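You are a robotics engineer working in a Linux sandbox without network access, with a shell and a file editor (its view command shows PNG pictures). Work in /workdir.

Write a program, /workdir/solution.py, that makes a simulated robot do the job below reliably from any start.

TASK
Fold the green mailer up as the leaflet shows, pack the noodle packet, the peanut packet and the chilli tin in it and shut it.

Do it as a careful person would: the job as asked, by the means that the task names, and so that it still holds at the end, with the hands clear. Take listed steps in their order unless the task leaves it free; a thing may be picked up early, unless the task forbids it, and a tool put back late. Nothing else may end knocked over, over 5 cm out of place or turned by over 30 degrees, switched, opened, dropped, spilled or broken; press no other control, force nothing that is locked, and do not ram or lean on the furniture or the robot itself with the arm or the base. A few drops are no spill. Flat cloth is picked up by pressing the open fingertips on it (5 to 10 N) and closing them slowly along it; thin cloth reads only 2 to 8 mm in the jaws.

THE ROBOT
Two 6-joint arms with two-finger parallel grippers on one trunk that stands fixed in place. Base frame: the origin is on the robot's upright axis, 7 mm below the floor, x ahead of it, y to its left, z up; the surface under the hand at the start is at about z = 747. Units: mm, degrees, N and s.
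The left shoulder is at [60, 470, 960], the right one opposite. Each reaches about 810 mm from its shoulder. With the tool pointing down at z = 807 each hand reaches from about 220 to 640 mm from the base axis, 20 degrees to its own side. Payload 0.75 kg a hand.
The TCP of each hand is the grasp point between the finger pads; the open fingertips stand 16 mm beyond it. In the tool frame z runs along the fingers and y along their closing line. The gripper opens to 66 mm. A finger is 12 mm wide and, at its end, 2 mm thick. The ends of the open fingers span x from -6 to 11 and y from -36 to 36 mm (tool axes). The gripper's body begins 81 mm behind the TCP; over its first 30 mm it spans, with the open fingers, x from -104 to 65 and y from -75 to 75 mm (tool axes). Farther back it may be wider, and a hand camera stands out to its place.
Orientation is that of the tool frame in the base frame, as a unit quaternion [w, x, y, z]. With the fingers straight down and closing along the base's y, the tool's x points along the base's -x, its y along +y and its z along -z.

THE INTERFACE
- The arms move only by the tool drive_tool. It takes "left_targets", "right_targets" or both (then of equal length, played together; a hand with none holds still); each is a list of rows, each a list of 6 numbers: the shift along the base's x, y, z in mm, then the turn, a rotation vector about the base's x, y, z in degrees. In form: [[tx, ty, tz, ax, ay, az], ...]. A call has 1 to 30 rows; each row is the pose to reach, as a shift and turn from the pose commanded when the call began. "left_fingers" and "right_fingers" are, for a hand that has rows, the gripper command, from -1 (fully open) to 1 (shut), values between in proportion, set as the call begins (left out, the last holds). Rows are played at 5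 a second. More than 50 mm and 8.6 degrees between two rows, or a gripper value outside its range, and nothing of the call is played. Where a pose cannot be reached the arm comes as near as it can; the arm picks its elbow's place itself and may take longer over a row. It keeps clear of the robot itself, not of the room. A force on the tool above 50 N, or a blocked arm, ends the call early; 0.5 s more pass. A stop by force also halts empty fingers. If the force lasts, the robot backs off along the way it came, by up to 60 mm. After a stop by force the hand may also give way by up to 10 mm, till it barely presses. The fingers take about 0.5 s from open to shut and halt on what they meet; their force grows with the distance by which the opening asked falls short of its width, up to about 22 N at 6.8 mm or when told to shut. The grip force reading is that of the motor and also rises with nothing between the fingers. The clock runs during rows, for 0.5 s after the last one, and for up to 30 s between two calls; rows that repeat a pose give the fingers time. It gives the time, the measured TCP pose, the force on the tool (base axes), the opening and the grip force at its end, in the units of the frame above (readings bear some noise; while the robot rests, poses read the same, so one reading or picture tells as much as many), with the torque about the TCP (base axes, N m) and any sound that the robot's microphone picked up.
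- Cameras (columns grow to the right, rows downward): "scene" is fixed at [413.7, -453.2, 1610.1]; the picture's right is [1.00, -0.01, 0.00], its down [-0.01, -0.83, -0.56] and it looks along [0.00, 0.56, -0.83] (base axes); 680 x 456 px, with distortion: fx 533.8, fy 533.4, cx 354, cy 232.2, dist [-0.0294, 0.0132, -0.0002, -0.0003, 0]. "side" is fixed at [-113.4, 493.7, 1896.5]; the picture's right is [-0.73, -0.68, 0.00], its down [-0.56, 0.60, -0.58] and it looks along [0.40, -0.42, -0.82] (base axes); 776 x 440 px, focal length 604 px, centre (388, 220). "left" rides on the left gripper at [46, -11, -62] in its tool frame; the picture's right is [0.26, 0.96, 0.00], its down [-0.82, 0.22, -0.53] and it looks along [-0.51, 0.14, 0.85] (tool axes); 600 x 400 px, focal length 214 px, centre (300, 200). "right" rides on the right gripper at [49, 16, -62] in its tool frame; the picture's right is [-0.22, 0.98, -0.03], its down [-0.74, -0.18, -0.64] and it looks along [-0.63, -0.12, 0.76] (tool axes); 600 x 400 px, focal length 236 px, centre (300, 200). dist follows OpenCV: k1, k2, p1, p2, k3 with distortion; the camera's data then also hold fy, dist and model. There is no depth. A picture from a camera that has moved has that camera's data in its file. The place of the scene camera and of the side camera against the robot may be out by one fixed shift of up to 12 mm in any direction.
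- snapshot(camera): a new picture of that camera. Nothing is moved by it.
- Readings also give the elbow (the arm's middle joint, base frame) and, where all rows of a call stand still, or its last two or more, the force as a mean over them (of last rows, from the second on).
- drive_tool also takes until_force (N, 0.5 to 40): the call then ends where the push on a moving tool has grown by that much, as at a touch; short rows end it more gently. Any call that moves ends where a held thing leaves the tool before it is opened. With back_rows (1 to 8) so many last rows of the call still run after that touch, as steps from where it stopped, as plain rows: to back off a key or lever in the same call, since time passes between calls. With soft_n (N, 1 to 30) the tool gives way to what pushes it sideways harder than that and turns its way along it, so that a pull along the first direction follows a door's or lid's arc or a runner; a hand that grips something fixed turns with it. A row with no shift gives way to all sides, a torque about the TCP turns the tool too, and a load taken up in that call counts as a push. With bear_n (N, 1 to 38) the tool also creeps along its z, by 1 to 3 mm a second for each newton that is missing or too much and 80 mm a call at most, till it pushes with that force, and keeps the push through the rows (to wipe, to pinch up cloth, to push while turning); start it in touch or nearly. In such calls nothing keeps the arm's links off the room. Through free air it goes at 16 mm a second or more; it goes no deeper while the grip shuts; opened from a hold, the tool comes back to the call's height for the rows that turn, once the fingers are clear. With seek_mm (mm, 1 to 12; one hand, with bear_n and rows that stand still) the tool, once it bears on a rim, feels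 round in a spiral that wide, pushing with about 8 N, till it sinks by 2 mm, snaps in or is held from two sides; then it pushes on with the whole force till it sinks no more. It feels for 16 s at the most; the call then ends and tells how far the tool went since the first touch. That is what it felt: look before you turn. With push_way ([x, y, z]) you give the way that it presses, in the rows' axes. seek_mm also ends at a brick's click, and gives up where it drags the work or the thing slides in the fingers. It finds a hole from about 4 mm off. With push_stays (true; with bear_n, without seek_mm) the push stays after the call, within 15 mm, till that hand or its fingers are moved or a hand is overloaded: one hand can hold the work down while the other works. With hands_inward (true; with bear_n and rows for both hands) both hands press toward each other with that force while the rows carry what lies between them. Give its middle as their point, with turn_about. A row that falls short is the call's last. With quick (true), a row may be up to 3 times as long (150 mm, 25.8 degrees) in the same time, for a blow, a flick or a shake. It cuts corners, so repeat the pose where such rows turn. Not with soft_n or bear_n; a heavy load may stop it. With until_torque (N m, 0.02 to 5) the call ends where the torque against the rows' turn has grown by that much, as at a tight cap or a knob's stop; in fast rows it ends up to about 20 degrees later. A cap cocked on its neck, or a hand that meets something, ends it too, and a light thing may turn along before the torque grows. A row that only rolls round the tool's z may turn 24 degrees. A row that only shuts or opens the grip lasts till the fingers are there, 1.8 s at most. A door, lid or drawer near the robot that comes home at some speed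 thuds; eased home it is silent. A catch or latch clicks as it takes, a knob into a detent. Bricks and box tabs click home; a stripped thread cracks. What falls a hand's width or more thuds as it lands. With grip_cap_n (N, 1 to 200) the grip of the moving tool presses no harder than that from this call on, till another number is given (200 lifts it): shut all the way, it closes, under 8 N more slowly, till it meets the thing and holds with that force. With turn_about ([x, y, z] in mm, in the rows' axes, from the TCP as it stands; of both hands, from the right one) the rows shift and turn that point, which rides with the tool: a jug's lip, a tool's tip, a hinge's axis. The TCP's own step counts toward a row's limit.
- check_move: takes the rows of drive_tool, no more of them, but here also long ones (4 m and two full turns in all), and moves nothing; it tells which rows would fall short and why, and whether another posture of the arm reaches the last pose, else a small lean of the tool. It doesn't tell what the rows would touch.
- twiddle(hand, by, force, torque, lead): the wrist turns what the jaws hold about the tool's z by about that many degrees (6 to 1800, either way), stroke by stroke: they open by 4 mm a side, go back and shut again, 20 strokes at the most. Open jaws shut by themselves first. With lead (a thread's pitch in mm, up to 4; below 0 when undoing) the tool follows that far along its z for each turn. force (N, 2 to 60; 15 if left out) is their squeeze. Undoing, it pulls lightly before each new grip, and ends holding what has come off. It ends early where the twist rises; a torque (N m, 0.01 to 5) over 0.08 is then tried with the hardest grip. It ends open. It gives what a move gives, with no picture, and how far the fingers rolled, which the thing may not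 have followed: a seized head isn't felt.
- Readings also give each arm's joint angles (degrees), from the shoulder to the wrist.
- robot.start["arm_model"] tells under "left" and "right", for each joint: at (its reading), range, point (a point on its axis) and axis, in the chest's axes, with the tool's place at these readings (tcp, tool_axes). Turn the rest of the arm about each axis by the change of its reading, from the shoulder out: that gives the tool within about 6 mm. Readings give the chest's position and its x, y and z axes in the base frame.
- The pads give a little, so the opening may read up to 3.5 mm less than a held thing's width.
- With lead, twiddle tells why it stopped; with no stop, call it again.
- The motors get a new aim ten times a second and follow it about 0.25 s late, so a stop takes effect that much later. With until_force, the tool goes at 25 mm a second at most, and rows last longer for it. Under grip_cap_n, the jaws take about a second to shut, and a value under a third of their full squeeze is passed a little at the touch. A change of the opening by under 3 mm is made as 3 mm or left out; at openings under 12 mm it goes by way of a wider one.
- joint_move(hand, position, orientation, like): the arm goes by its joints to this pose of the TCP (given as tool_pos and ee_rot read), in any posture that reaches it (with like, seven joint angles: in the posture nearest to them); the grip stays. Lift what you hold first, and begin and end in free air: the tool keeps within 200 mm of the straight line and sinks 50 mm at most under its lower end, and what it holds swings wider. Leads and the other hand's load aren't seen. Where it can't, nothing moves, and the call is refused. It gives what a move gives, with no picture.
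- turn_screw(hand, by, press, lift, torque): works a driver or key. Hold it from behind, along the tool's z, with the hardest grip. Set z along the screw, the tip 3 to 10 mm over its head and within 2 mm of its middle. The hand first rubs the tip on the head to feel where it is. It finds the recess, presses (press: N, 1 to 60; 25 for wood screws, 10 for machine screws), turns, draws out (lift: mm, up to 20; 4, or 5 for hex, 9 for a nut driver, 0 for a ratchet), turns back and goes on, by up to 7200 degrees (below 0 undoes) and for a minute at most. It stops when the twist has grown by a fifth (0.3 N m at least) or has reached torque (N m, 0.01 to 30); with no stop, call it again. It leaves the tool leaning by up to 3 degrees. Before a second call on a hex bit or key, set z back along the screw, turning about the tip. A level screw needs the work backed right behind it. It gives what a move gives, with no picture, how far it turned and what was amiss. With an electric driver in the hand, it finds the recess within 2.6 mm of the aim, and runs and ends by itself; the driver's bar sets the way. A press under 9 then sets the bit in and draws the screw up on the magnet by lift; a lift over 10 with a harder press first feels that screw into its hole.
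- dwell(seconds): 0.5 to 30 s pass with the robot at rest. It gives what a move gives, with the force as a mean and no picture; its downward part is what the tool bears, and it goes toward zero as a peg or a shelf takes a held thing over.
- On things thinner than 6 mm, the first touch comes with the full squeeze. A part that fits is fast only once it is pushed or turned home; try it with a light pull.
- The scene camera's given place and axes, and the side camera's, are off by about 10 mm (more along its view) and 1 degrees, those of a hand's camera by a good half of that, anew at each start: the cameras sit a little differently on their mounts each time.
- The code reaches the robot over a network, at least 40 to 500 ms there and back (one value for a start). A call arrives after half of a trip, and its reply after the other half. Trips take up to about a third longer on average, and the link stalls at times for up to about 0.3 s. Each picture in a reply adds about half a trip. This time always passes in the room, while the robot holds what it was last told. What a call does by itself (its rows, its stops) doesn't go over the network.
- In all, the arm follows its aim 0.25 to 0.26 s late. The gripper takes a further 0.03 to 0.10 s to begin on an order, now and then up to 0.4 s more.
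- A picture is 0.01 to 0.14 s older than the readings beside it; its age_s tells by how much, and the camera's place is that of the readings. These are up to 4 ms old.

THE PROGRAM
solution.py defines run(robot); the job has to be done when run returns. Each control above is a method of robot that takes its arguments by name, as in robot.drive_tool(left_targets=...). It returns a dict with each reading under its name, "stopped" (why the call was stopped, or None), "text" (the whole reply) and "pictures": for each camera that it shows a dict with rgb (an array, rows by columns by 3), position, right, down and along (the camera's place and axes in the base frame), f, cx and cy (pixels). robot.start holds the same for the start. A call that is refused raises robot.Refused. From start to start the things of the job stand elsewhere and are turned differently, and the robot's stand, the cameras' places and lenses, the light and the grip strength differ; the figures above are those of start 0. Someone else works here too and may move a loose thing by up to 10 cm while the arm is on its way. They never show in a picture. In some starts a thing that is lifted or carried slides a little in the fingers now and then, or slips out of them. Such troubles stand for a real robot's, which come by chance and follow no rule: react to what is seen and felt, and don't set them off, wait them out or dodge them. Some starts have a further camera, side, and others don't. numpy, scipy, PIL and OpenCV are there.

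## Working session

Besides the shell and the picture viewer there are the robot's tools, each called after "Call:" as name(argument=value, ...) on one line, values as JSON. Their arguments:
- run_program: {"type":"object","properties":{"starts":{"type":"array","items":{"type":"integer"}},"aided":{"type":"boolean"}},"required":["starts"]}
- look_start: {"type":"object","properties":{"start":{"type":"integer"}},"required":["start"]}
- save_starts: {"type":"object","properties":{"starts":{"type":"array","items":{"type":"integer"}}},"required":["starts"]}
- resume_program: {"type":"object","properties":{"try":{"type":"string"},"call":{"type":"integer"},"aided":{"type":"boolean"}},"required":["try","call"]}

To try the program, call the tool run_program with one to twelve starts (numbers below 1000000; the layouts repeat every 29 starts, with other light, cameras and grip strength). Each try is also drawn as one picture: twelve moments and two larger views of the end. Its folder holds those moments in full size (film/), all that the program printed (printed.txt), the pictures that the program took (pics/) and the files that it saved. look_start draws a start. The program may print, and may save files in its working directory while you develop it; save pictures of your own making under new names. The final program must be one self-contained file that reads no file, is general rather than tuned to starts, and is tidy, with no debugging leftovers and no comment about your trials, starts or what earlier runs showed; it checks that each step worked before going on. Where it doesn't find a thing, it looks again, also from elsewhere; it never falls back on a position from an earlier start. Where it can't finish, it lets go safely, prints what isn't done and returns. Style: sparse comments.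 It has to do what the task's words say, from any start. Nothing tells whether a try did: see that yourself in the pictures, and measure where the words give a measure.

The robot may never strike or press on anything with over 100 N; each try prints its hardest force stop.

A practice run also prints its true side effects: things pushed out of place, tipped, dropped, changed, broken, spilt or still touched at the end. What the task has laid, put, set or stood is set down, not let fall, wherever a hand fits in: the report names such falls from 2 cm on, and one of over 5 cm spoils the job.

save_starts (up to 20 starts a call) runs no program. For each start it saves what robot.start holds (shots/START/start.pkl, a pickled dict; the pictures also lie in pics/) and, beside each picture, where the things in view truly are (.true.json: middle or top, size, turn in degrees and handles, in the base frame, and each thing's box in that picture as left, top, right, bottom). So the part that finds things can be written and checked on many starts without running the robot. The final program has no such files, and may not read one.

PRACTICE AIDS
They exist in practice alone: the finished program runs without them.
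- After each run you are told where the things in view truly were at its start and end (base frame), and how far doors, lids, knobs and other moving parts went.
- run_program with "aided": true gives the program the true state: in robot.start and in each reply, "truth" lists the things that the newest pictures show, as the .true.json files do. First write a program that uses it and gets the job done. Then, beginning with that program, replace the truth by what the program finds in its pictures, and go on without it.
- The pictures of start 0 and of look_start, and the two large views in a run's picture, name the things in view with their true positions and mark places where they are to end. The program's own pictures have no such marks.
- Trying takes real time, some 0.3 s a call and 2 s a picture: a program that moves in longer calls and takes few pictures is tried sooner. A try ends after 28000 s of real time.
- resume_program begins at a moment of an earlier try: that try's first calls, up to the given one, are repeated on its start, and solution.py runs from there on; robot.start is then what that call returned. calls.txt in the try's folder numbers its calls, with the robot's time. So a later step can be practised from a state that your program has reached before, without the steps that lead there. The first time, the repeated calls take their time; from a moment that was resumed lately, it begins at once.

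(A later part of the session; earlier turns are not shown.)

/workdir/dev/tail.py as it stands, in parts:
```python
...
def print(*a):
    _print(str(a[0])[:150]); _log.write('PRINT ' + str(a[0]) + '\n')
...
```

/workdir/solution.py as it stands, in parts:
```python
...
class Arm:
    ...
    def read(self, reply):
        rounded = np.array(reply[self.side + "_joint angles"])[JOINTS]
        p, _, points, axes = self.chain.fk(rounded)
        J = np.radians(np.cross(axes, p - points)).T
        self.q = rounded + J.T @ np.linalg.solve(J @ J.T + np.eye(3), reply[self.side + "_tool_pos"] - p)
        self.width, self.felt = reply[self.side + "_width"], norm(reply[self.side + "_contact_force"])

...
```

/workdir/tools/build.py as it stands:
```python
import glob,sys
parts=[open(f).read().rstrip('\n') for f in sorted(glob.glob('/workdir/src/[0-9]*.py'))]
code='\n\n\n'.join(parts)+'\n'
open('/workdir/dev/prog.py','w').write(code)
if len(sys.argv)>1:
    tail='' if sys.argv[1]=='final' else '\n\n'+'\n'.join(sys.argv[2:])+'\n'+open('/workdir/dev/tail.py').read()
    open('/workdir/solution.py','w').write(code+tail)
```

View /workdir/runs/190_start221/film.png

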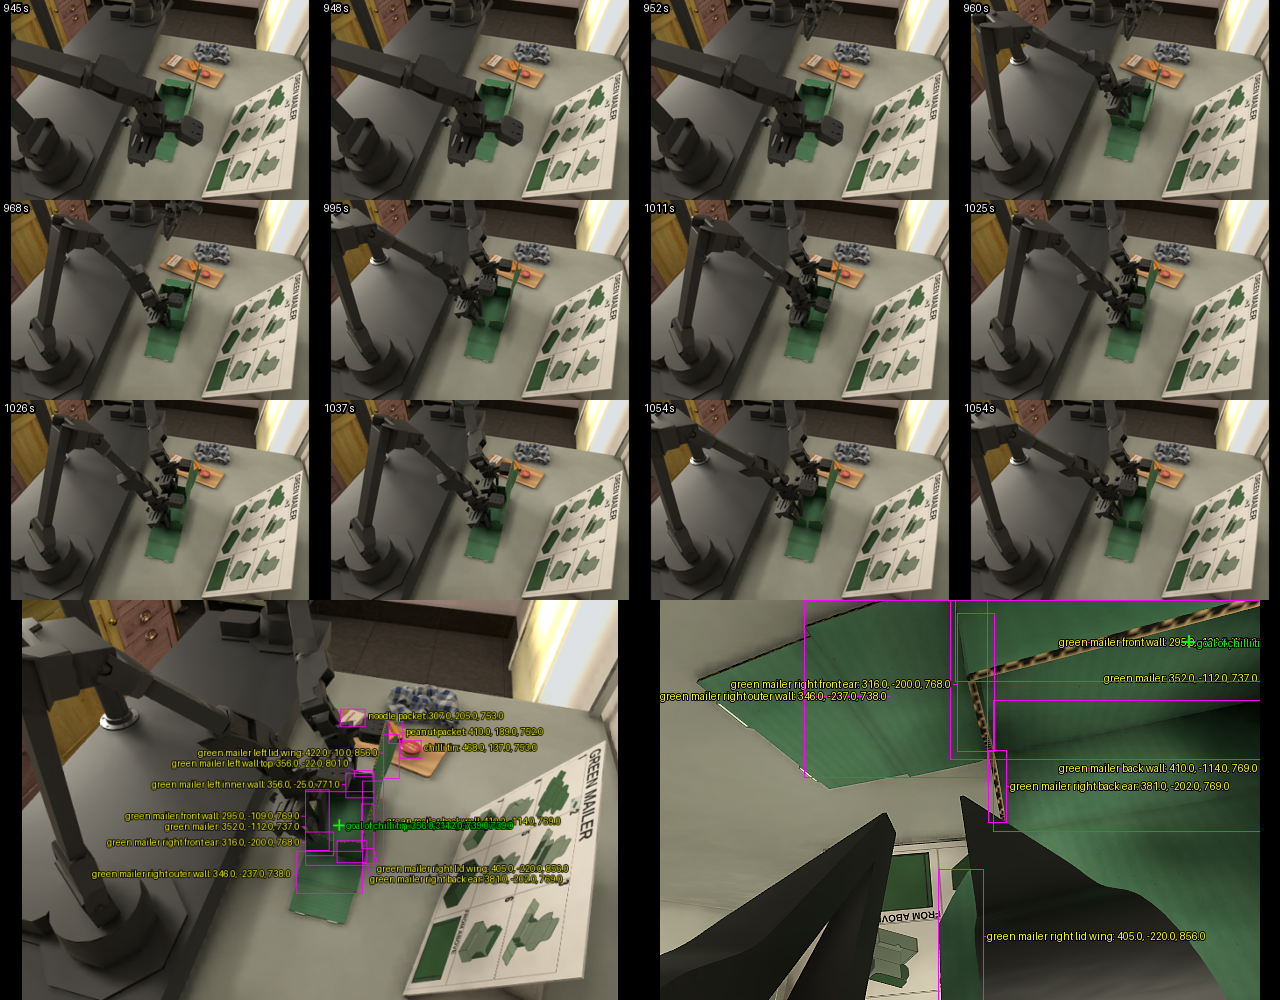

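```bash
cd /workdir && python3 tools/build.py final && cp solution.py keep/final_c.py && rm -rf keep/src_c && cp -r src keep/src_c && python3 -c "
import ast,sys
src=open('solution.py').read(); ast.parse(src)
import importlib.util
s=importlib.util.spec_from_file_location('s','solution.py'); m=importlib.util.module_from_spec(s); s.loader.exec_module(m); print('ok', hasattr(m,'run'))
" && grep -nE "open\(|pickle|truth|np\.load|imread|imwrite" solution.py; diff keep/final_b.py solution.py | grep -c '^[<>]'; ls runs | grep -E "start3(3[0-9]|4[01])$"
```

```text
ok True
43
```

Call:
run_program(starts=[330,331,332,333,334,335,336,337,338,339,340,341])

```text
start 330: the program ran to its end; ended at 1121 s after 602 calls; force stops 0; side effects: none; picture: runs/191_start330/film.png
truly, at the start (base frame, mm): green mailer middle [362.0, -112.0, 746.0], turned -68.0 degrees; noodle packet middle [475.0, 185.0, 763.0], turned 144.0 degrees; green mailer inside top [366.0, -110.0, 748.0], turned -68.0 degrees; peanut packet middle [579.0, 177.0, 763.0], turned -82.0 degrees; chilli tin middle [665.0, 195.0, 761.0], turned -152.0 degrees; small goods board middle [559.0, 196.0, 749.0], turned -89.0 degrees; green mailer left front ear middle [238.0, -39.0, 746.0], turned to -0.0 degrees (shut 90.0, open 0.0); green mailer front wall middle [281.0, -145.0, 746.0], turned to 0.0 degrees (shut 90.0, open 0.0); napkin middle [585.0, 362.0, 761.0], its own corners [[618.0, 403.0, 764.0], [673.0, 276.0, 754.0], [527.0, 307.0, 746.0], [494.0, 452.0, 746.0]], 25% lying open; green mailer left outer wall middle [314.0, 4.0, 746.0], turned to -0.0 degrees (shut 90.0, open 0.0); green mailer left wall top middle [301.0, 36.0, 746.0], turned to 0.0 degrees (shut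 90.0, open 0.0); green mailer left inner wall middle [288.0, 67.0, 746.0], turned to 0.0 degrees (shut 90.0, open 0.0); green mailer left lid wing middle [484.0, 52.0, 746.0], turned to 0.0 degrees (shut 90.0, open 0.0); green mailer left back ear middle [398.0, 27.0, 746.0], turned to 0.0 degrees (shut 90.0, open 0.0); green mailer back wall middle [444.0, -78.0, 746.0], turned to -0.0 degrees (shut 90.0, open 0.0); green mailer right front ear middle [326.0, -251.0, 746.0], turned to -0.0 degrees (shut 90.0, open 0.0)
truly, at the end (base frame, mm): green mailer middle [368.0, -68.0, 746.0], turned -102.0 degrees; noodle packet middle [372.0, -72.0, 776.0], turned 79.0 degrees; peanut packet middle [381.0, -43.0, 757.0], turned -10.0 degrees; green mailer right wall top middle [349.0, -156.0, 810.0], turned to 83.4 degrees (shut 90.0, open 0.0); napkin middle [585.0, 362.0, 761.0], its own corners [[618.0, 403.0, 764.0], [673.0, 276.0, 754.0], [527.0, 307.0, 746.0], [494.0, 452.0, 746.0]], 25% lying open; green mailer right outer wall middle [349.0, -160.0, 778.0], turned to 89.6 degrees (shut 90.0, open 0.0); green mailer right inner wall middle [350.0, -153.0, 779.0], turned to 96.5 degrees (shut 90.0, open 0.0); small goods board middle [559.0, 196.0, 749.0], turned -89.0 degrees; green mailer lid middle [369.0, -68.0, 807.0], turned to 91.5 degrees (shut 90.0, open 0.0); green mailer back wall middle [423.0, -80.0, 778.0], turned to 90.9 degrees (shut 90.0, open 0.0); green mailer tuck flap middle [315.0, -57.0, 777.0], turned to 88.1 degrees (shut 90.0, open 0.0); green mailer front wall middle [312.0, -56.0, 778.0], turned to 89.4 degrees (shut 90.0, open 0.0)
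truly, parts that move: green mailer left front ear turns from 90 (shut) to 0 (open) degrees: -0 at the start, -54.3 to 172 on the way, 89.5 at the end; green mailer front wall turns from 90 (shut) to 0 (open) degrees: 0 at the start, 0 to 155.3 on the way, 89.4 at the end; green mailer left outer wall turns from 90 (shut) to 0 (open) degrees: -0 at the start, -0.1 to 90.5 on the way, 89.6 at the end; green mailer left wall top turns from 90 (shut) to 0 (open) degrees: 0 at the start, 0 to 98.2 on the way, 90.8 at the end; green mailer left inner wall turns from 90 (shut) to 0 (open) degrees: 0 at the start, 0 to 110.1 on the way, 88.5 at the end; green mailer left lid wing turns from 90 (shut) to 0 (open) degrees: 0 at the start, 0 to 172 on the way, 95.2 at the end; green mailer left back ear turns from 90 (shut) to 0 (open) degrees: 0 at the start, -36.2 to 172 on the way, 89.5 at the end; green mailer back wall turns from 90 (shut) to 0 (open) degrees: -0 at the start, -0.1 to 91.2 on the way, 90.9 at the end
folding the front: the fingers lost their hold

start 331: the program ran to its end; ended at 1125 s after 551 calls; force stops 0; side effects: none; picture: runs/191_start331/film.png
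truly, at the start (base frame, mm): green mailer middle [331.0, -129.0, 747.0], turned -90.0 degrees; noodle packet middle [297.0, 224.0, 764.0], turned 72.0 degrees; green mailer inside top [335.0, -129.0, 749.0], turned -90.0 degrees; peanut packet middle [385.0, 182.0, 763.0], turned -5.0 degrees; chilli tin middle [452.0, 210.0, 763.0], turned -78.0 degrees; green mailer front wall middle [243.0, -129.0, 747.0], turned to 0.0 degrees (shut 90.0, open 0.0); green mailer back wall middle [419.0, -128.0, 747.0], turned to -0.0 degrees (shut 90.0, open 0.0); green mailer left outer wall middle [330.0, -4.0, 747.0], turned to -0.0 degrees (shut 90.0, open 0.0); green mailer left front ear middle [244.0, -14.0, 747.0], turned to -0.0 degrees (shut 90.0, open 0.0); green mailer left back ear middle [417.0, -13.0, 747.0], turned to 0.0 degrees (shut 90.0, open 0.0); green mailer left wall top middle [330.0, 31.0, 747.0], turned to 0.0 degrees (shut 90.0, open 0.0); green mailer right outer wall middle [331.0, -254.0, 747.0], turned to -0.0 degrees (shut 90.0, open 0.0); green mailer right front ear middle [245.0, -244.0, 747.0], turned to -0.0 degrees (shut 90.0, open 0.0); green mailer right back ear middle [418.0, -243.0, 747.0], turned to 0.0 degrees (shut 90.0, open 0.0); green mailer left inner wall middle [330.0, 66.0, 747.0], turned to 0.0 degrees (shut 90.0, open 0.0); green mailer lid middle [505.0, -128.0, 747.0], turned to -0.0 degrees (shut 90.0, open 0.0)
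truly, at the end (base frame, mm): green mailer middle [364.0, -59.0, 747.0], turned -100.0 degrees; noodle packet middle [369.0, -63.0, 775.0], turned 80.0 degrees; peanut packet middle [375.0, -34.0, 757.0], turned -10.0 degrees; chilli tin middle [363.0, -98.0, 757.0], turned -87.0 degrees; napkin middle [536.0, 434.0, 762.0], its own corners [[567.0, 478.0, 765.0], [632.0, 356.0, 755.0], [484.0, 375.0, 747.0], [439.0, 517.0, 747.0]], 25% lying open; small goods board middle [379.0, 206.0, 750.0], turned -99.0 degrees; green mailer right wall top middle [348.0, -148.0, 811.0], turned to 86.8 degrees (shut 90.0, open 0.0); green mailer right outer wall middle [348.0, -151.0, 779.0], turned to 89.6 degrees (shut 90.0, open 0.0); green mailer right inner wall middle [349.0, -144.0, 780.0], turned to 92.5 degrees (shut 90.0, open 0.0); green mailer right lid wing middle [351.0, -137.0, 785.0], turned to 95.7 degrees (shut 90.0, open 0.0); green mailer lid middle [364.0, -59.0, 808.0], turned to 91.5 degrees (shut 90.0, open 0.0); green mailer back wall middle [419.0, -68.0, 779.0], turned to 90.9 degrees (shut 90.0, open 0.0); green mailer tuck flap middle [311.0, -49.0, 778.0], turned to 88.1 degrees (shut 90.0, open 0.0); green mailer front wall middle [308.0, -49.0, 779.0], turned to 89.5 degrees (shut 90.0, open 0.0); green mailer left wall top middle [379.0, 30.0, 811.0], turned to 85.2 degrees (shut 90.0, open 0.0)
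truly, parts that move: green mailer front wall turns from 90 (shut) to 0 (open) degrees: 0 at the start, 0 to 156.2 on the way, 89.5 at the end; green mailer back wall turns from 90 (shut) to 0 (open) degrees: -0 at the start, -0.1 to 91.2 on the way, 90.9 at the end; green mailer left outer wall turns from 90 (shut) to 0 (open) degrees: -0 at the start, -0.1 to 90.5 on the way, 89.6 at the end; green mailer left front ear turns from 90 (shut) to 0 (open) degrees: -0 at the start, -55.2 to 172 on the way, 89.5 at the end; green mailer left back ear turns from 90 (shut) to 0 (open) degrees: 0 at the start, -17.5 to 172 on the way, 89.5 at the end; green mailer left wall top turns from 90 (shut) to 0 (open) degrees: 0 at the start, 0 to 97.4 on the way, 85.2 at the end; green mailer right outer wall turns from 90 (shut) to 0 (open) degrees: -0 at the start, -0 to 90.5 on the way, 89.6 at the end; green mailer right front ear turns from 90 (shut) to 0 (open) degrees: -0 at the start, -55.1 to 172 on the way, 89.5 at the end

start 332: the program ran to its end; ended at 1062 s after 600 calls; force stops 0; side effects: none; picture: runs/191_start332/film.png
truly, at the start (base frame, mm): green mailer middle [422.0, -213.0, 745.0], turned -123.0 degrees; noodle packet middle [393.0, 122.0, 761.0], turned 150.0 degrees; green mailer inside top [425.0, -215.0, 747.0], turned -123.0 degrees; peanut packet middle [482.0, 99.0, 761.0], turned 68.0 degrees; chilli tin middle [546.0, 89.0, 760.0], turned 112.0 degrees; green mailer front wall middle [348.0, -165.0, 745.0], turned to 0.0 degrees (shut 90.0, open 0.0); green mailer right front ear middle [286.0, -262.0, 745.0], turned to -0.0 degrees (shut 90.0, open 0.0); green mailer right outer wall middle [354.0,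 -318.0, 745.0], turned to -0.0 degrees (shut 90.0, open 0.0); green mailer right wall top middle [335.0, -347.0, 745.0], turned to 0.0 degrees (shut 90.0, open 0.0); green mailer back wall middle [496.0, -261.0, 745.0], turned to -0.0 degrees (shut 90.0, open 0.0); green mailer left front ear middle [411.0, -69.0, 745.0], turned to -0.0 degrees (shut 90.0, open 0.0); green mailer right back ear middle [432.0, -356.0, 745.0], turned to 0.0 degrees (shut 90.0, open 0.0); green mailer left outer wall middle [490.0, -108.0, 745.0], turned to -0.0 degrees (shut 90.0, open 0.0); green mailer right inner wall middle [316.0, -376.0, 745.0], turned to 0.0 degrees (shut 90.0, open 0.0); small goods board middle [474.0, 115.0, 748.0], turned -97.0 degrees; green mailer left wall top middle [509.0, -79.0, 745.0], turned to 0.0 degrees (shut 90.0, open 0.0)
truly, at the end (base frame, mm): green mailer middle [375.0, -68.0, 745.0], turned -98.0 degrees; noodle packet middle [381.0, -77.0, 774.0], turned -99.0 degrees; green mailer inside top [379.0, -69.0, 747.0], turned -98.0 degrees; peanut packet middle [392.0, -41.0, 756.0], turned 175.0 degrees; chilli tin middle [375.0, -107.0, 755.0], turned 133.0 degrees; green mailer right wall top middle [363.0, -158.0, 809.0], turned to 83.4 degrees (shut 90.0, open 0.0); green mailer right outer wall middle [363.0, -161.0, 777.0], turned to 89.6 degrees (shut 90.0, open 0.0); green mailer right inner wall middle [364.0, -154.0, 778.0], turned to 95.9 degrees (shut 90.0, open 0.0); green mailer right lid wing middle [366.0, -148.0, 783.0], turned to 94.9 degrees (shut 90.0, open 0.0); napkin middle [642.0, 290.0, 760.0], its own corners [[677.0, 329.0, 763.0], [727.0, 201.0, 753.0], [583.0, 237.0, 745.0], [555.0, 384.0, 745.0]], 25% lying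 open; green mailer lid middle [376.0, -68.0, 806.0], turned to 91.3 degrees (shut 90.0, open 0.0); small goods board middle [474.0, 115.0, 748.0], turned -97.0 degrees; green mailer back wall middle [431.0, -76.0, 777.0], turned to 91.1 degrees (shut 90.0, open 0.0); green mailer tuck flap middle [322.0, -61.0, 776.0], turned to 88.3 degrees (shut 90.0, open 0.0); green mailer front wall middle [319.0, -61.0, 777.0], turned to 89.3 degrees (shut 90.0, open 0.0)
truly, parts that move: green mailer front wall turns from 90 (shut) to 0 (open) degrees: 0 at the start, 0 to 151.4 on the way, 89.3 at the end; green mailer right front ear turns from 90 (shut) to 0 (open) degrees: -0 at the start, -35.4 to 172 on the way, 89.5 at the end; green mailer right outer wall turns from 90 (shut) to 0 (open) degrees: -0 at the start, -0.5 to 90.4 on the way, 89.6 at the end; green mailer right wall top turns from 90 (shut) to 0 (open) degrees: 0 at the start, -0.1 to 99.4 on the way, 83.4 at the end; green mailer back wall turns from 90 (shut) to 0 (open) degrees: -0 at the start, -0 to 91.2 on the way, 91.1 at the end; green mailer left front ear turns from 90 (shut) to 0 (open) degrees: -0 at the start, -39.3 to 172 on the way, 89.6 at the end; green mailer right back ear turns from 90 (shut) to 0 (open) degrees: 0 at the start, -13.9 to 172 on the way, 89.5 at the end; green mailer left outer wall turns from 90 (shut) to 0 (open) degrees: -0 at the start, -0.1 to 92.3 on the way, 89.7 at the end

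start 333: the program ran to its end; ended at 1266 s after 611 calls; force stops 0; side effects: none; picture: runs/191_start333/film.png
truly, at the start (base frame, mm): green mailer middle [352.0, -160.0, 734.0], turned -104.0 degrees; noodle packet middle [402.0, 180.0, 750.0], turned 64.0 degrees; green mailer inside top [356.0, -161.0, 736.0], turned -104.0 degrees; peanut packet middle [482.0, 199.0, 750.0], turned -122.0 degrees; chilli tin middle [599.0, 160.0, 750.0], turned 137.0 degrees; green mailer back wall middle [437.0, -182.0, 734.0], turned to -0.0 degrees (shut 90.0, open 0.0); green mailer front wall middle [267.0, -138.0, 734.0], turned to 0.0 degrees (shut 90.0, open 0.0); green mailer right outer wall middle [321.0, -281.0, 734.0], turned to -0.0 degrees (shut 90.0, open 0.0); green mailer right back ear middle [407.0, -293.0, 734.0], turned to 0.0 degrees (shut 90.0, open 0.0); small goods board middle [487.0, 184.0, 737.0], turned -98.0 degrees; green mailer left outer wall middle [383.0, -39.0, 734.0], turned to -0.0 degrees (shut 90.0, open 0.0); green mailer left back ear middle [465.0, -70.0, 734.0], turned to 0.0 degrees (shut 90.0, open 0.0); green mailer right wall top middle [312.0, -315.0, 734.0], turned to 0.0 degrees (shut 90.0, open 0.0); green mailer right front ear middle [239.0, -250.0, 734.0], turned to -0.0 degrees (shut 90.0, open 0.0); green mailer lid middle [521.0, -204.0, 734.0], turned to -0.0 degrees (shut 90.0, open 0.0); green mailer left front ear middle [297.0, -27.0, 734.0], turned to -0.0 degrees (shut 90.0, open 0.0)
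truly, at the end (base frame, mm): green mailer middle [364.0, -59.0, 734.0], turned -98.0 degrees; noodle packet middle [369.0, -66.0, 762.0], turned 83.0 degrees; green mailer inside top [368.0, -60.0, 736.0], turned -98.0 degrees; peanut packet middle [371.0, -35.0, 745.0], turned 175.0 degrees; chilli tin middle [362.0, -99.0, 744.0], turned 114.0 degrees; green mailer right wall top middle [352.0, -149.0, 798.0], turned to 86.0 degrees (shut 90.0, open 0.0); green mailer right outer wall middle [351.0, -152.0, 766.0], turned to 89.6 degrees (shut 90.0, open 0.0); green mailer right inner wall middle [352.0, -145.0, 767.0], turned to 93.6 degrees (shut 90.0, open 0.0); green mailer right lid wing middle [354.0, -139.0, 772.0], turned to 94.8 degrees (shut 90.0, open 0.0); small goods board middle [487.0, 184.0, 737.0], turned -98.0 degrees; napkin middle [659.0, 378.0, 749.0], its own corners [[697.0, 416.0, 752.0], [739.0, 285.0, 742.0], [597.0, 329.0, 734.0], [578.0, 477.0, 734.0]], 25% lying open; green mailer lid middle [365.0, -59.0, 795.0], turned to 91.5 degrees (shut 90.0, open 0.0); green mailer back wall middle [419.0, -67.0, 766.0], turned to 91.0 degrees (shut 90.0, open 0.0); green mailer tuck flap middle [311.0, -52.0, 765.0], turned to 88.1 degrees (shut 90.0, open 0.0); green mailer front wall middle [308.0, -52.0, 766.0], turned to 89.4 degrees (shut 90.0, open 0.0); green mailer left wall top middle [376.0, 30.0, 798.0], turned to 84.7 degrees (shut 90.0, open 0.0)
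truly, parts that move: green mailer back wall turns from 90 (shut) to 0 (open) degrees: -0 at the start, -0.3 to 91.2 on the way, 91 at the end; green mailer front wall turns from 90 (shut) to 0 (open) degrees: 0 at the start, 0 to 155.2 on the way, 89.4 at the end; green mailer right outer wall turns from 90 (shut) to 0 (open) degrees: -0 at the start, -0.1 to 90.4 on the way, 89.6 at the end; green mailer right back ear turns from 90 (shut) to 0 (open) degrees: 0 at the start, -29.1 to 172 on the way, 89.5 at the end; green mailer left outer wall turns from 90 (shut) to 0 (open) degrees: -0 at the start, -0.1 to 90.5 on the way, 89.6 at the end; green mailer left back ear turns from 90 (shut) to 0 (open) degrees: 0 at the start, -29.1 to 172 on the way, 89.8 at the end; green mailer right wall top turns from 90 (shut) to 0 (open) degrees: 0 at the start, -0.1 to 99.6 on the way, 86 at the end; green mailer right front ear turns from 90 (shut) to 0 (open) degrees: -0 at the start, -53.9 to 172 on the way, 89.5 at the end
folding the front: the fingers lost their hold
packing the noodle packet: the fingers lost their hold

start 334: the program ran to its end; ended at 997 s after 592 calls; force stops 0; side effects: none; picture: runs/191_start334/film.png
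truly, at the start (base frame, mm): green mailer middle [388.0, -140.0, 740.0], turned -111.0 degrees; noodle packet middle [351.0, 302.0, 756.0], turned -140.0 degrees; green mailer inside top [392.0, -141.0, 741.0], turned -111.0 degrees; peanut packet middle [333.0, 211.0, 755.0], turned 32.0 degrees; chilli tin middle [368.0, 122.0, 755.0], turned -117.0 degrees; small goods board middle [353.0, 228.0, 742.0], turned -178.0 degrees; green mailer left inner wall middle [458.0, 41.0, 740.0], turned to 0.0 degrees (shut 90.0, open 0.0); green mailer left front ear middle [349.0, -1.0, 740.0], turned to -0.0 degrees (shut 90.0, open 0.0); green mailer left wall top middle [446.0, 9.0, 740.0], turned to 0.0 degrees (shut 90.0, open 0.0); green mailer front wall middle [306.0, -108.0, 740.0], turned to 0.0 degrees (shut 90.0, open 0.0); green mailer left outer wall middle [433.0, -23.0, 740.0], turned to -0.0 degrees (shut 90.0, open 0.0); green mailer right front ear middle [266.0, -216.0, 740.0], turned to -0.0 degrees (shut 90.0, open 0.0); napkin middle [573.0, 359.0, 754.0], its own corners [[607.0, 401.0, 757.0], [662.0, 274.0, 747.0], [516.0, 304.0, 739.0], [483.0, 449.0, 739.0]], 25% lying open; green mailer right outer wall middle [343.0, -256.0, 740.0], turned to -0.0 degrees (shut 90.0, open 0.0); green mailer right wall top middle [330.0, -289.0, 740.0], turned to 0.0 degrees (shut 90.0, open 0.0); green mailer left back ear middle [510.0, -64.0, 740.0], turned to 0.0 degrees (shut 90.0, open 0.0)
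truly, at the end (base frame, mm): green mailer middle [395.0, -53.0, 740.0], turned -105.0 degrees; noodle packet middle [400.0, -58.0, 767.0], turned -106.0 degrees; green mailer inside top [399.0, -54.0, 741.0], turned -105.0 degrees; peanut packet middle [406.0, -27.0, 750.0], turned -15.0 degrees; chilli tin middle [390.0, -93.0, 750.0], turned -100.0 degrees; small goods board middle [353.0, 228.0, 742.0], turned -178.0 degrees; napkin middle [573.0, 359.0, 754.0], its own corners [[607.0, 401.0, 757.0], [662.0, 274.0, 747.0], [516.0, 304.0, 739.0], [483.0, 449.0, 739.0]], 25% lying open; green mailer right wall top middle [372.0, -141.0, 803.0], turned to 91.9 degrees (shut 90.0, open 0.0); green mailer right outer wall middle [371.0, -144.0, 772.0], turned to 89.6 degrees (shut 90.0, open 0.0); green mailer right inner wall middle [373.0, -137.0, 772.0], turned to 87.4 degrees (shut 90.0, open 0.0); green mailer right lid wing middle [376.0, -131.0, 777.0], turned to 95.0 degrees (shut 90.0, open 0.0); green mailer lid middle [395.0, -54.0, 800.0], turned to 91.3 degrees (shut 90.0, open 0.0); green mailer back wall middle [449.0, -68.0, 771.0], turned to 91.1 degrees (shut 90.0, open 0.0); green mailer left wall top middle [418.0, 34.0, 803.0], turned to 84.2 degrees (shut 90.0, open 0.0)
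truly, parts that move: green mailer left inner wall turns from 90 (shut) to 0 (open) degrees: 0 at the start, 0 to 112.9 on the way, 95.1 at the end; green mailer left front ear turns from 90 (shut) to 0 (open) degrees: -0 at the start, -42.9 to 172 on the way, 89.7 at the end; green mailer left wall top turns from 90 (shut) to 0 (open) degrees: 0 at the start, 0 to 96.3 on the way, 84.2 at the end; green mailer front wall turns from 90 (shut) to 0 (open) degrees: 0 at the start, 0 to 152.9 on the way, 89.3 at the end; green mailer left outer wall turns from 90 (shut) to 0 (open) degrees: -0 at the start, -0.1 to 90.5 on the way, 89.6 at the end; green mailer right front ear turns from 90 (shut) to 0 (open) degrees: -0 at the start, -42.3 to 172 on the way, 89.5 at the end; green mailer right outer wall turns from 90 (shut) to 0 (open) degrees: -0 at the start, -0.2 to 90.4 on the way, 89.6 at the end; green mailer right wall top turns from 90 (shut) to 0 (open) degrees: 0 at the start, 0 to 99.3 on the way, 91.9 at the end
packing the chilli tin: the fingers lost their hold

start 335: the program ran to its end; ended at 1170 s after 611 calls; force stops 0; side effects: none; picture: runs/191_start335/film.png
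truly, at the start (base frame, mm): green mailer middle [333.0, -230.0, 742.0], turned -73.0 degrees; noodle packet middle [334.0, 107.0, 757.0], turned 95.0 degrees; green mailer inside top [337.0, -229.0, 743.0], turned -73.0 degrees; peanut packet middle [406.0, 78.0, 757.0], turned 6.0 degrees; chilli tin middle [490.0, 107.0, 757.0], turned 69.0 degrees; small goods board middle [415.0, 99.0, 745.0], turned -99.0 degrees; green mailer left inner wall middle [276.0, -44.0, 742.0], turned to 0.0 degrees (shut 90.0, open 0.0); green mailer left wall top middle [286.0, -77.0, 742.0], turned to 0.0 degrees (shut 90.0, open 0.0); green mailer back wall middle [417.0, -204.0, 742.0], turned to -0.0 degrees (shut 90.0, open 0.0); green mailer left back ear middle [382.0, -95.0, 742.0], turned to 0.0 degrees (shut 90.0, open 0.0); green mailer front wall middle [249.0, -256.0, 742.0], turned to 0.0 degrees (shut 90.0, open 0.0); green mailer right outer wall middle [370.0, -350.0, 742.0], turned to -0.0 degrees (shut 90.0, open 0.0); green mailer left outer wall middle [297.0, -111.0, 742.0], turned to -0.0 degrees (shut 90.0, open 0.0); green mailer right back ear middle [450.0, -315.0, 742.0], turned to 0.0 degrees (shut 90.0, open 0.0); green mailer left lid wing middle [470.0, -78.0, 742.0], turned to 0.0 degrees (shut 90.0, open 0.0); green mailer right front ear middle [284.0, -365.0, 742.0], turned to -0.0 degrees (shut 90.0, open 0.0)
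truly, at the end (base frame, mm): green mailer middle [367.0, -90.0, 742.0], turned -98.0 degrees; noodle packet middle [370.0, -99.0, 769.0], turned 83.0 degrees; peanut packet middle [379.0, -65.0, 752.0], turned -6.0 degrees; green mailer right wall top middle [355.0, -179.0, 805.0], turned to 90.2 degrees (shut 90.0, open 0.0); green mailer right outer wall middle [354.0, -183.0, 774.0], turned to 89.6 degrees (shut 90.0, open 0.0); green mailer right inner wall middle [355.0, -175.0, 774.0], turned to 89.2 degrees (shut 90.0, open 0.0); green mailer right lid wing middle [357.0, -169.0, 780.0], turned to 95.2 degrees (shut 90.0, open 0.0); napkin middle [588.0, 261.0, 756.0], its own corners [[625.0, 299.0, 759.0], [670.0, 168.0, 749.0], [527.0, 211.0, 741.0], [506.0, 358.0, 741.0]], 25% lying open; green mailer lid middle [368.0, -90.0, 803.0], turned to 91.4 degrees (shut 90.0, open 0.0); green mailer back wall middle [423.0, -98.0, 774.0], turned to 91.0 degrees (shut 90.0, open 0.0); green mailer tuck flap middle [314.0, -83.0, 772.0], turned to 88.1 degrees (shut 90.0, open 0.0); green mailer front wall middle [311.0, -82.0, 773.0], turned to 89.4 degrees (shut 90.0, open 0.0); small goods board middle [415.0, 99.0, 745.0], turned -99.0 degrees
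truly, parts that move: green mailer left inner wall turns from 90 (shut) to 0 (open) degrees: 0 at the start, 0 to 112.1 on the way, 84.7 at the end; green mailer left wall top turns from 90 (shut) to 0 (open) degrees: 0 at the start, 0 to 97.1 on the way, 94.9 at the end; green mailer back wall turns from 90 (shut) to 0 (open) degrees: -0 at the start, -0.1 to 91.2 on the way, 91 at the end; green mailer left back ear turns from 90 (shut) to 0 (open) degrees: 0 at the start, -20.6 to 172 on the way, 89.5 at the end; green mailer front wall turns from 90 (shut) to 0 (open) degrees: 0 at the start, 0 to 154.3 on the way, 89.4 at the end; green mailer right outer wall turns from 90 (shut) to 0 (open) degrees: -0 at the start, -0.5 to 90.5 on the way, 89.6 at the end; green mailer left outer wall turns from 90 (shut) to 0 (open) degrees: -0 at the start, -0.1 to 90.8 on the way, 89.6 at the end; green mailer right back ear turns from 90 (shut) to 0 (open) degrees: 0 at the start, -20.6 to 172 on the way, 89.5 at the end

start 336: the program ran to its end; ended at 1202 s after 619 calls; force stops 0; side effects: none; picture: runs/191_start336/film.png
truly, at the start (base frame, mm): green mailer middle [359.0, -150.0, 739.0], turned -80.0 degrees; noodle packet middle [505.0, 176.0, 755.0], turned 129.0 degrees; green mailer inside top [363.0, -149.0, 741.0], turned -80.0 degrees; peanut packet middle [407.0, 179.0, 755.0], turned -81.0 degrees; chilli tin middle [337.0, 170.0, 755.0], turned -173.0 degrees; green mailer front wall middle [272.0, -164.0, 739.0], turned to -0.0 degrees (shut 90.0, open 0.0); green mailer left front ear middle [254.0, -51.0, 739.0], turned to -0.0 degrees (shut 90.0, open 0.0); green mailer left outer wall middle [338.0, -26.0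, 739.0], turned to -0.0 degrees (shut 90.0, open 0.0); green mailer back wall middle [446.0, -135.0, 739.0], turned to -0.0 degrees (shut 90.0, open 0.0); green mailer right front ear middle [292.0, -277.0, 739.0], turned to -0.0 degrees (shut 90.0, open 0.0); green mailer right outer wall middle [380.0, -273.0, 739.0], turned to -0.0 degrees (shut 90.0, open 0.0); green mailer left wall top middle [332.0, 8.0, 739.0], turned to 0.0 degrees (shut 90.0, open 0.0); green mailer left back ear middle [425.0, -22.0, 739.0], turned to 0.0 degrees (shut 90.0, open 0.0); green mailer left inner wall middle [327.0, 42.0, 739.0], turned to 0.0 degrees (shut 90.0, open 0.0); green mailer right back ear middle [463.0, -249.0, 739.0], turned to 0.0 degrees (shut 90.0, open 0.0); green mailer right wall top middle [385.0, -307.0, 739.0], turned to 0.0 degrees (shut 90.0, open 0.0)
truly, at the end (base frame, mm): green mailer middle [368.0, -66.0, 739.0], turned -98.0 degrees; noodle packet middle [373.0, -69.0, 766.0], turned 82.0 degrees; peanut packet middle [377.0, -40.0, 749.0], turned 173.0 degrees; napkin middle [563.0, 350.0, 754.0], its own corners [[592.0, 394.0, 757.0], [660.0, 274.0, 747.0], [512.0, 289.0, 739.0], [464.0, 430.0, 739.0]], 25% lying open; green mailer right wall top middle [355.0, -155.0, 803.0], turned to 82.3 degrees (shut 90.0, open 0.0); green mailer right outer wall middle [355.0, -159.0, 771.0], turned to 89.6 degrees (shut 90.0, open 0.0); green mailer right inner wall middle [356.0, -152.0, 772.0], turned to 97.7 degrees (shut 90.0, open 0.0); green mailer right lid wing middle [358.0, -145.0, 777.0], turned to 95.4 degrees (shut 90.0, open 0.0); small goods board middle [430.0, 165.0, 742.0], turned 95.0 degrees; green mailer lid middle [368.0,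 -66.0, 800.0], turned to 91.5 degrees (shut 90.0, open 0.0); green mailer back wall middle [423.0, -74.0, 771.0], turned to 90.9 degrees (shut 90.0, open 0.0); green mailer tuck flap middle [315.0, -59.0, 770.0], turned to 88.1 degrees (shut 90.0, open 0.0); green mailer front wall middle [312.0, -58.0, 771.0], turned to 89.4 degrees (shut 90.0, open 0.0)
truly, parts that move: green mailer front wall turns from 90 (shut) to 0 (open) degrees: -0 at the start, -0 to 148.3 on the way, 89.4 at the end; green mailer left front ear turns from 90 (shut) to 0 (open) degrees: -0 at the start, -32.2 to 172 on the way, 89.6 at the end; green mailer left outer wall turns from 90 (shut) to 0 (open) degrees: -0 at the start, -0.1 to 90.9 on the way, 89.6 at the end; green mailer back wall turns from 90 (shut) to 0 (open) degrees: -0 at the start, -0.1 to 91.2 on the way, 90.9 at the end; green mailer right front ear turns from 90 (shut) to 0 (open) degrees: -0 at the start, -23.3 to 172 on the way, 89.5 at the end; green mailer right outer wall turns from 90 (shut) to 0 (open) degrees: -0 at the start, -0.3 to 90.4 on the way, 89.6 at the end; green mailer left wall top turns from 90 (shut) to 0 (open) degrees: 0 at the start, 0 to 92.6 on the way, 81.7 at the end; green mailer left back ear turns from 90 (shut) to 0 (open) degrees: 0 at the start, -10.7 to 172 on the way, 89.5 at the end

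start 337: the program ran to its end; ended at 1356 s after 717 calls; force stops 0; side effects: none; picture: runs/191_start337/film.png
truly, at the start (base frame, mm): green mailer middle [239.0, -179.0, 737.0], turned -102.0 degrees; noodle packet middle [289.0, 149.0, 753.0], turned 81.0 degrees; green mailer inside top [243.0, -180.0, 739.0], turned -102.0 degrees; peanut packet middle [394.0, 153.0, 752.0], turned -53.0 degrees; chilli tin middle [460.0, 112.0, 753.0], turned 160.0 degrees; green mailer left back ear middle [347.0, -84.0, 737.0], turned to 0.0 degrees (shut 90.0, open 0.0); green mailer back wall middle [325.0, -197.0, 737.0], turned to -0.0 degrees (shut 90.0, open 0.0); green mailer left outer wall middle [264.0, -56.0, 737.0], turned to -0.0 degrees (shut 90.0, open 0.0); green mailer left lid wing middle [431.0, -111.0, 737.0], turned to 0.0 degrees (shut 90.0, open 0.0); green mailer lid middle [410.0, -214.0, 737.0], turned to -0.0 degrees (shut 90.0, open 0.0); green mailer left wall top middle [271.0, -22.0, 737.0], turned to 0.0 degrees (shut 90.0, open 0.0); green mailer left inner wall middle [278.0, 11.0, 737.0], turned to 0.0 degrees (shut 90.0, open 0.0); small goods board middle [385.0, 134.0, 740.0], turned -99.0 degrees; green mailer left front ear middle [177.0, -49.0, 737.0], turned to -0.0 degrees (shut 90.0, open 0.0); green mailer front wall middle [153.0, -161.0, 737.0], turned to 0.0 degrees (shut 90.0, open 0.0); green mailer right back ear middle [300.0, -309.0, 737.0], turned to 0.0 degrees (shut 90.0, open 0.0)
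truly, at the end (base frame, mm): green mailer middle [371.0, -65.0, 737.0], turned -98.0 degrees; noodle packet middle [378.0, -71.0, 765.0], turned 82.0 degrees; green mailer inside top [375.0, -66.0, 739.0], turned -98.0 degrees; peanut packet middle [381.0, -39.0, 747.0], turned -8.0 degrees; chilli tin middle [372.0, -105.0, 748.0], turned 165.0 degrees; napkin middle [495.0, 338.0, 752.0], its own corners [[530.0, 377.0, 755.0], [580.0, 249.0, 745.0], [435.0, 285.0, 737.0], [408.0, 431.0, 737.0]], 25% lying open; green mailer right wall top middle [359.0, -155.0, 801.0], turned to 81.5 degrees (shut 90.0, open 0.0); green mailer right outer wall middle [359.0, -158.0, 769.0], turned to 89.7 degrees (shut 90.0, open 0.0); green mailer right inner wall middle [360.0, -151.0, 771.0], turned to 98.4 degrees (shut 90.0, open 0.0); green mailer right lid wing middle [362.0, -144.0, 775.0], turned to 95.4 degrees (shut 90.0, open 0.0); mailer leaflet middle [649.0, -258.0, 869.0], turned -105.0 degrees; small goods board middle [385.0, 134.0, 740.0], turned -99.0 degrees; green mailer lid middle [372.0, -65.0, 798.0], turned to 91.4 degrees (shut 90.0, open 0.0); green mailer back wall middle [427.0, -73.0, 769.0], turned to 91.0 degrees (shut 90.0, open 0.0); green mailer tuck flap middle [318.0, -58.0, 768.0], turned to 88.1 degrees (shut 90.0, open 0.0); green mailer front wall middle [315.0, -58.0, 769.0], turned to 89.4 degrees (shut 90.0, open 0.0)
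truly, parts that move: green mailer left back ear turns from 90 (shut) to 0 (open) degrees: 0 at the start, -11.9 to 172 on the way, 89.7 at the end; green mailer back wall turns from 90 (shut) to 0 (open) degrees: -0 at the start, -0.2 to 91.2 on the way, 91 at the end; green mailer left outer wall turns from 90 (shut) to 0 (open) degrees: -0 at the start, -0.1 to 91.2 on the way, 89.6 at the end; green mailer left lid wing turns from 90 (shut) to 0 (open) degrees: 0 at the start, 0 to 172 on the way, 95.5 at the end; green mailer lid turns from 90 (shut) to 0 (open) degrees: -0 at the start, -13.6 to 91.5 on the way, 91.4 at the end; green mailer left wall top turns from 90 (shut) to 0 (open) degrees: 0 at the start, 0 to 93.2 on the way, 86.9 at the end; green mailer left inner wall turns from 90 (shut) to 0 (open) degrees: 0 at the start, 0 to 120 on the way, 92.5 at the end; green mailer left front ear turns from 90 (shut) to 0 (open) degrees: -0 at the start, -34.8 to 172 on the way, 89.7 at the end

start 338: the program ran to its end; ended at 1254 s after 632 calls; force stops 0; side effects: none; picture: runs/191_start338/film.png
truly, at the start (base frame, mm): green mailer middle [322.0, -79.0, 733.0], turned -124.0 degrees; noodle packet middle [313.0, 195.0, 748.0], turned 88.0 degrees; green mailer inside top [325.0, -81.0, 734.0], turned -124.0 degrees; peanut packet middle [409.0, 209.0, 749.0], turned -20.0 degrees; chilli tin middle [493.0, 198.0, 748.0], turned 78.0 degrees; small goods board middle [393.0, 213.0, 736.0], turned -86.0 degrees; green mailer front wall middle [249.0, -29.0, 733.0], turned to 0.0 degrees (shut 90.0, open 0.0); green mailer right front ear middle [186.0, -125.0, 733.0], turned to -0.0 degrees (shut 90.0, open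 0.0); green mailer right outer wall middle [251.0, -182.0, 733.0], turned to -0.0 degrees (shut 90.0, open 0.0); green mailer back wall middle [395.0, -128.0, 733.0], turned to -0.0 degrees (shut 90.0, open 0.0); green mailer right wall top middle [232.0, -211.0, 733.0], turned to 0.0 degrees (shut 90.0, open 0.0); green mailer left front ear middle [315.0, 65.0, 733.0], turned to -0.0 degrees (shut 90.0, open 0.0); green mailer right back ear middle [329.0, -222.0, 733.0], turned to 0.0 degrees (shut 90.0, open 0.0); green mailer left outer wall middle [392.0, 25.0, 733.0], turned to -0.0 degrees (shut 90.0, open 0.0); green mailer left inner wall middle [431.0, 82.0, 733.0], turned to 0.0 degrees (shut 90.0, open 0.0); green mailer right inner wall middle [213.0, -239.0, 733.0], turned to 0.0 degrees (shut 90.0, open 0.0)
truly, at the end (base frame, mm): green mailer middle [354.0, -58.0, 733.0], turned -100.0 degrees; noodle packet middle [362.0, -66.0, 760.0], turned 78.0 degrees; green mailer inside top [358.0, -59.0, 734.0], turned -100.0 degrees; peanut packet middle [366.0, -35.0, 743.0], turned -9.0 degrees; chilli tin middle [352.0, -99.0, 742.0], turned 59.0 degrees; napkin middle [551.0, 403.0, 747.0], its own corners [[587.0, 442.0, 750.0], [635.0, 312.0, 740.0], [491.0, 352.0, 732.0], [467.0, 498.0, 732.0]], 25% lying open; small goods board middle [393.0, 213.0, 736.0], turned -86.0 degrees; green mailer right wall top middle [338.0, -147.0, 796.0], turned to 88.1 degrees (shut 90.0, open 0.0); green mailer right outer wall middle [338.0, -150.0, 764.0], turned to 89.6 degrees (shut 90.0, open 0.0); green mailer right inner wall middle [339.0, -143.0, 765.0], turned to 91.2 degrees (shut 90.0, open 0.0); green mailer right lid wing middle [341.0, -137.0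, 770.0], turned to 95.4 degrees (shut 90.0, open 0.0); green mailer lid middle [354.0, -58.0, 793.0], turned to 91.3 degrees (shut 90.0, open 0.0); green mailer back wall middle [409.0, -68.0, 764.0], turned to 91.1 degrees (shut 90.0, open 0.0); green mailer left wall top middle [369.0, 31.0, 796.0], turned to 84.6 degrees (shut 90.0, open 0.0); green mailer tuck flap middle [300.0, -49.0, 763.0], turned to 88.3 degrees (shut 90.0, open 0.0); green mailer front wall middle [297.0, -49.0, 764.0], turned to 89.3 degrees (shut 90.0, open 0.0)
truly, parts that move: green mailer front wall turns from 90 (shut) to 0 (open) degrees: 0 at the start, 0 to 145.5 on the way, 89.3 at the end; green mailer right front ear turns from 90 (shut) to 0 (open) degrees: -0 at the start, -15.8 to 172 on the way, 89.5 at the end; green mailer right outer wall turns from 90 (shut) to 0 (open) degrees: -0 at the start, -0.7 to 90.4 on the way, 89.6 at the end; green mailer back wall turns from 90 (shut) to 0 (open) degrees: -0 at the start, -0 to 126.4 on the way, 91.1 at the end; green mailer right wall top turns from 90 (shut) to 0 (open) degrees: 0 at the start, 0 to 99.5 on the way, 88.1 at the end; green mailer left front ear turns from 90 (shut) to 0 (open) degrees: -0 at the start, -26.1 to 172 on the way, 89.5 at the end; green mailer right back ear turns from 90 (shut) to 0 (open) degrees: 0 at the start, -10 to 172 on the way, 89.5 at the end; green mailer left outer wall turns from 90 (shut) to 0 (open) degrees: -0 at the start, -0.1 to 90.6 on the way, 89.6 at the end

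start 339: the program ran to its end; ended at 898 s after 519 calls; force stops 0; side effects: none; picture: runs/191_start339/film.png
truly, at the start (base frame, mm): green mailer middle [329.0, -48.0, 737.0], turned -92.0 degrees; noodle packet middle [319.0, 278.0, 752.0], turned -108.0 degrees; green mailer inside top [333.0, -49.0, 739.0], turned -92.0 degrees; peanut packet middle [400.0, 303.0, 752.0], turned -17.0 degrees; chilli tin middle [518.0, 262.0, 752.0], turned -156.0 degrees; small goods board middle [404.0, 285.0, 740.0], turned -91.0 degrees; green mailer back wall middle [417.0, -52.0, 737.0], turned to -0.0 degrees (shut 90.0, open 0.0); napkin middle [511.0, 466.0, 752.0], its own corners [[542.0, 509.0, 754.0], [605.0, 386.0, 745.0], [458.0, 408.0, 736.0], [416.0, 551.0, 736.0]], 25% lying open; green mailer front wall middle [241.0, -45.0, 737.0], turned to 0.0 degrees (shut 90.0, open 0.0); green mailer left outer wall middle [334.0, 76.0, 737.0], turned to -0.0 degrees (shut 90.0, open 0.0); green mailer left back ear middle [420.0, 63.0, 737.0], turned to 0.0 degrees (shut 90.0, open 0.0); green mailer right outer wall middle [324.0, -173.0, 737.0], turned to -0.0 degrees (shut 90.0, open 0.0); green mailer left front ear middle [247.0, 70.0, 737.0], turned to -0.0 degrees (shut 90.0, open 0.0); green mailer left wall top middle [335.0, 111.0, 737.0], turned to 0.0 degrees (shut 90.0, open 0.0); green mailer right back ear middle [411.0, -167.0, 737.0], turned to 0.0 degrees (shut 90.0, open 0.0); green mailer right front ear middle [238.0, -160.0, 737.0], turned to -0.0 degrees (shut 90.0, open 0.0)
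truly, at the end (base frame, mm): green mailer middle [365.0, -53.0, 737.0], turned -98.0 degrees; noodle packet middle [369.0, -60.0, 764.0], turned -98.0 degrees; green mailer inside top [369.0, -54.0, 739.0], turned -98.0 degrees; peanut packet middle [375.0, -29.0, 747.0], turned -9.0 degrees; napkin middle [511.0, 466.0, 752.0], its own corners [[542.0, 509.0, 754.0], [605.0, 386.0, 745.0], [458.0, 408.0, 736.0], [416.0, 551.0, 736.0]], 25% lying open; small goods board middle [404.0, 285.0, 740.0], turned -91.0 degrees; green mailer right wall top middle [352.0, -143.0, 801.0], turned to 85.5 degrees (shut 90.0, open 0.0); green mailer right outer wall middle [352.0, -146.0, 769.0], turned to 89.6 degrees (shut 90.0, open 0.0); green mailer right inner wall middle [353.0, -139.0, 770.0], turned to 93.9 degrees (shut 90.0, open 0.0); green mailer right lid wing middle [355.0, -133.0, 775.0], turned to 95.2 degrees (shut 90.0, open 0.0); green mailer lid middle [365.0, -53.0, 798.0], turned to 91.3 degrees (shut 90.0, open 0.0); green mailer left wall top middle [377.0, 36.0, 801.0], turned to 85.5 degrees (shut 90.0, open 0.0); green mailer back wall middle [420.0, -61.0, 769.0], turned to 91.1 degrees (shut 90.0, open 0.0)
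truly, parts that move: green mailer back wall turns from 90 (shut) to 0 (open) degrees: -0 at the start, -0.1 to 91.2 on the way, 91.1 at the end; green mailer front wall turns from 90 (shut) to 0 (open) degrees: 0 at the start, 0 to 158.1 on the way, 89.3 at the end; green mailer left outer wall turns from 90 (shut) to 0 (open) degrees: -0 at the start, -0.1 to 90.5 on the way, 89.6 at the end; green mailer left back ear turns from 90 (shut) to 0 (open) degrees: 0 at the start, -25.5 to 172 on the way, 89.5 at the end; green mailer right outer wall turns from 90 (shut) to 0 (open) degrees: -0 at the start, -0 to 90.4 on the way, 89.6 at the end; green mailer left front ear turns from 90 (shut) to 0 (open) degrees: -0 at the start, -63.4 to 172 on the way, 89.5 at the end; green mailer left wall top turns from 90 (shut) to 0 (open) degrees: 0 at the start, 0 to 99.3 on the way, 85.5 at the end; green mailer right back ear turns from 90 (shut) to 0 (open) degrees: 0 at the start, -25.5 to 172 on the way, 89.5 at the end

start 340: the program ran to its end; ended at 1125 s after 619 calls; force stops 0; side effects: none; picture: runs/191_start340/film.png
truly, at the start (base frame, mm): green mailer middle [397.0, -257.0, 732.0], turned -81.0 degrees; noodle packet middle [386.0, 111.0, 748.0], turned 131.0 degrees; green mailer inside top [401.0, -256.0, 733.0], turned -81.0 degrees; peanut packet middle [475.0, 126.0, 746.0], turned -68.0 degrees; chilli tin middle [561.0, 100.0, 747.0], turned 75.0 degrees; small goods board middle [478.0, 117.0, 734.0], turned -92.0 degrees; green mailer front wall middle [310.0, -270.0, 732.0], turned to 0.0 degrees (shut 90.0, open 0.0); green mailer left inner wall middle [368.0, -65.0, 732.0], turned to 0.0 degrees (shut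 90.0, open 0.0); green mailer back wall middle [484.0, -243.0, 732.0], turned to -0.0 degrees (shut 90.0, open 0.0); green mailer right outer wall middle [416.0, -380.0, 732.0], turned to -0.0 degrees (shut 90.0, open 0.0); green mailer right front ear middle [328.0, -383.0, 732.0], turned to -0.0 degrees (shut 90.0, open 0.0); green mailer left outer wall middle [378.0, -133.0, 732.0], turned to -0.0 degrees (shut 90.0, open 0.0); green mailer right back ear middle [500.0, -357.0, 732.0], turned to 0.0 degrees (shut 90.0, open 0.0); green mailer left wall top middle [373.0, -99.0, 732.0], turned to 0.0 degrees (shut 90.0, open 0.0); green mailer right wall top middle [421.0, -415.0, 732.0], turned to 0.0 degrees (shut 90.0, open 0.0); green mailer left front ear middle [294.0, -156.0, 732.0], turned to -0.0 degrees (shut 90.0, open 0.0)
truly, at the end (base frame, mm): green mailer middle [372.0, -71.0, 732.0], turned -97.0 degrees; noodle packet middle [380.0, -75.0, 761.0], turned 81.0 degrees; peanut packet middle [384.0, -45.0, 741.0], turned -11.0 degrees; green mailer right wall top middle [361.0, -160.0, 795.0], turned to 86.3 degrees (shut 90.0, open 0.0); green mailer right outer wall middle [360.0, -164.0, 764.0], turned to 89.6 degrees (shut 90.0, open 0.0); green mailer right inner wall middle [361.0, -157.0, 764.0], turned to 93.0 degrees (shut 90.0, open 0.0); green mailer right lid wing middle [363.0, -150.0, 769.0], turned to 95.1 degrees (shut 90.0, open 0.0); napkin middle [647.0, 285.0, 746.0], its own corners [[681.0, 326.0, 749.0], [736.0, 199.0, 739.0], [590.0, 230.0, 731.0], [557.0, 375.0, 731.0]], 25% lying open; green mailer lid middle [373.0, -71.0, 792.0], turned to 91.4 degrees (shut 90.0, open 0.0); small goods board middle [478.0, 117.0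, 734.0], turned -92.0 degrees; green mailer back wall middle [428.0, -78.0, 763.0], turned to 91.0 degrees (shut 90.0, open 0.0); green mailer tuck flap middle [319.0, -64.0, 762.0], turned to 88.1 degrees (shut 90.0, open 0.0); green mailer front wall middle [316.0, -64.0, 763.0], turned to 89.4 degrees (shut 90.0, open 0.0)
truly, parts that move: green mailer front wall turns from 90 (shut) to 0 (open) degrees: 0 at the start, 0 to 154.9 on the way, 89.4 at the end; green mailer left inner wall turns from 90 (shut) to 0 (open) degrees: 0 at the start, 0 to 113.6 on the way, 92.2 at the end; green mailer back wall turns from 90 (shut) to 0 (open) degrees: -0 at the start, -0.1 to 91.2 on the way, 91 at the end; green mailer right outer wall turns from 90 (shut) to 0 (open) degrees: -0 at the start, -0.1 to 90.4 on the way, 89.6 at the end; green mailer right front ear turns from 90 (shut) to 0 (open) degrees: -0 at the start, -49.4 to 172 on the way, 89.5 at the end; green mailer left outer wall turns from 90 (shut) to 0 (open) degrees: -0 at the start, -0.1 to 90.7 on the way, 89.6 at the end; green mailer right back ear turns from 90 (shut) to 0 (open) degrees: 0 at the start, -16.1 to 172 on the way, 89.5 at the end; green mailer left wall top turns from 90 (shut) to 0 (open) degrees: 0 at the start, 0 to 99 on the way, 87.2 at the end
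folding the front: the right hand was held off its way
packing the chilli tin: the fingers lost their hold

start 341: the program ran to its end; ended at 1145 s after 633 calls; force stops 0; side effects: none; picture: runs/191_start341/film.png
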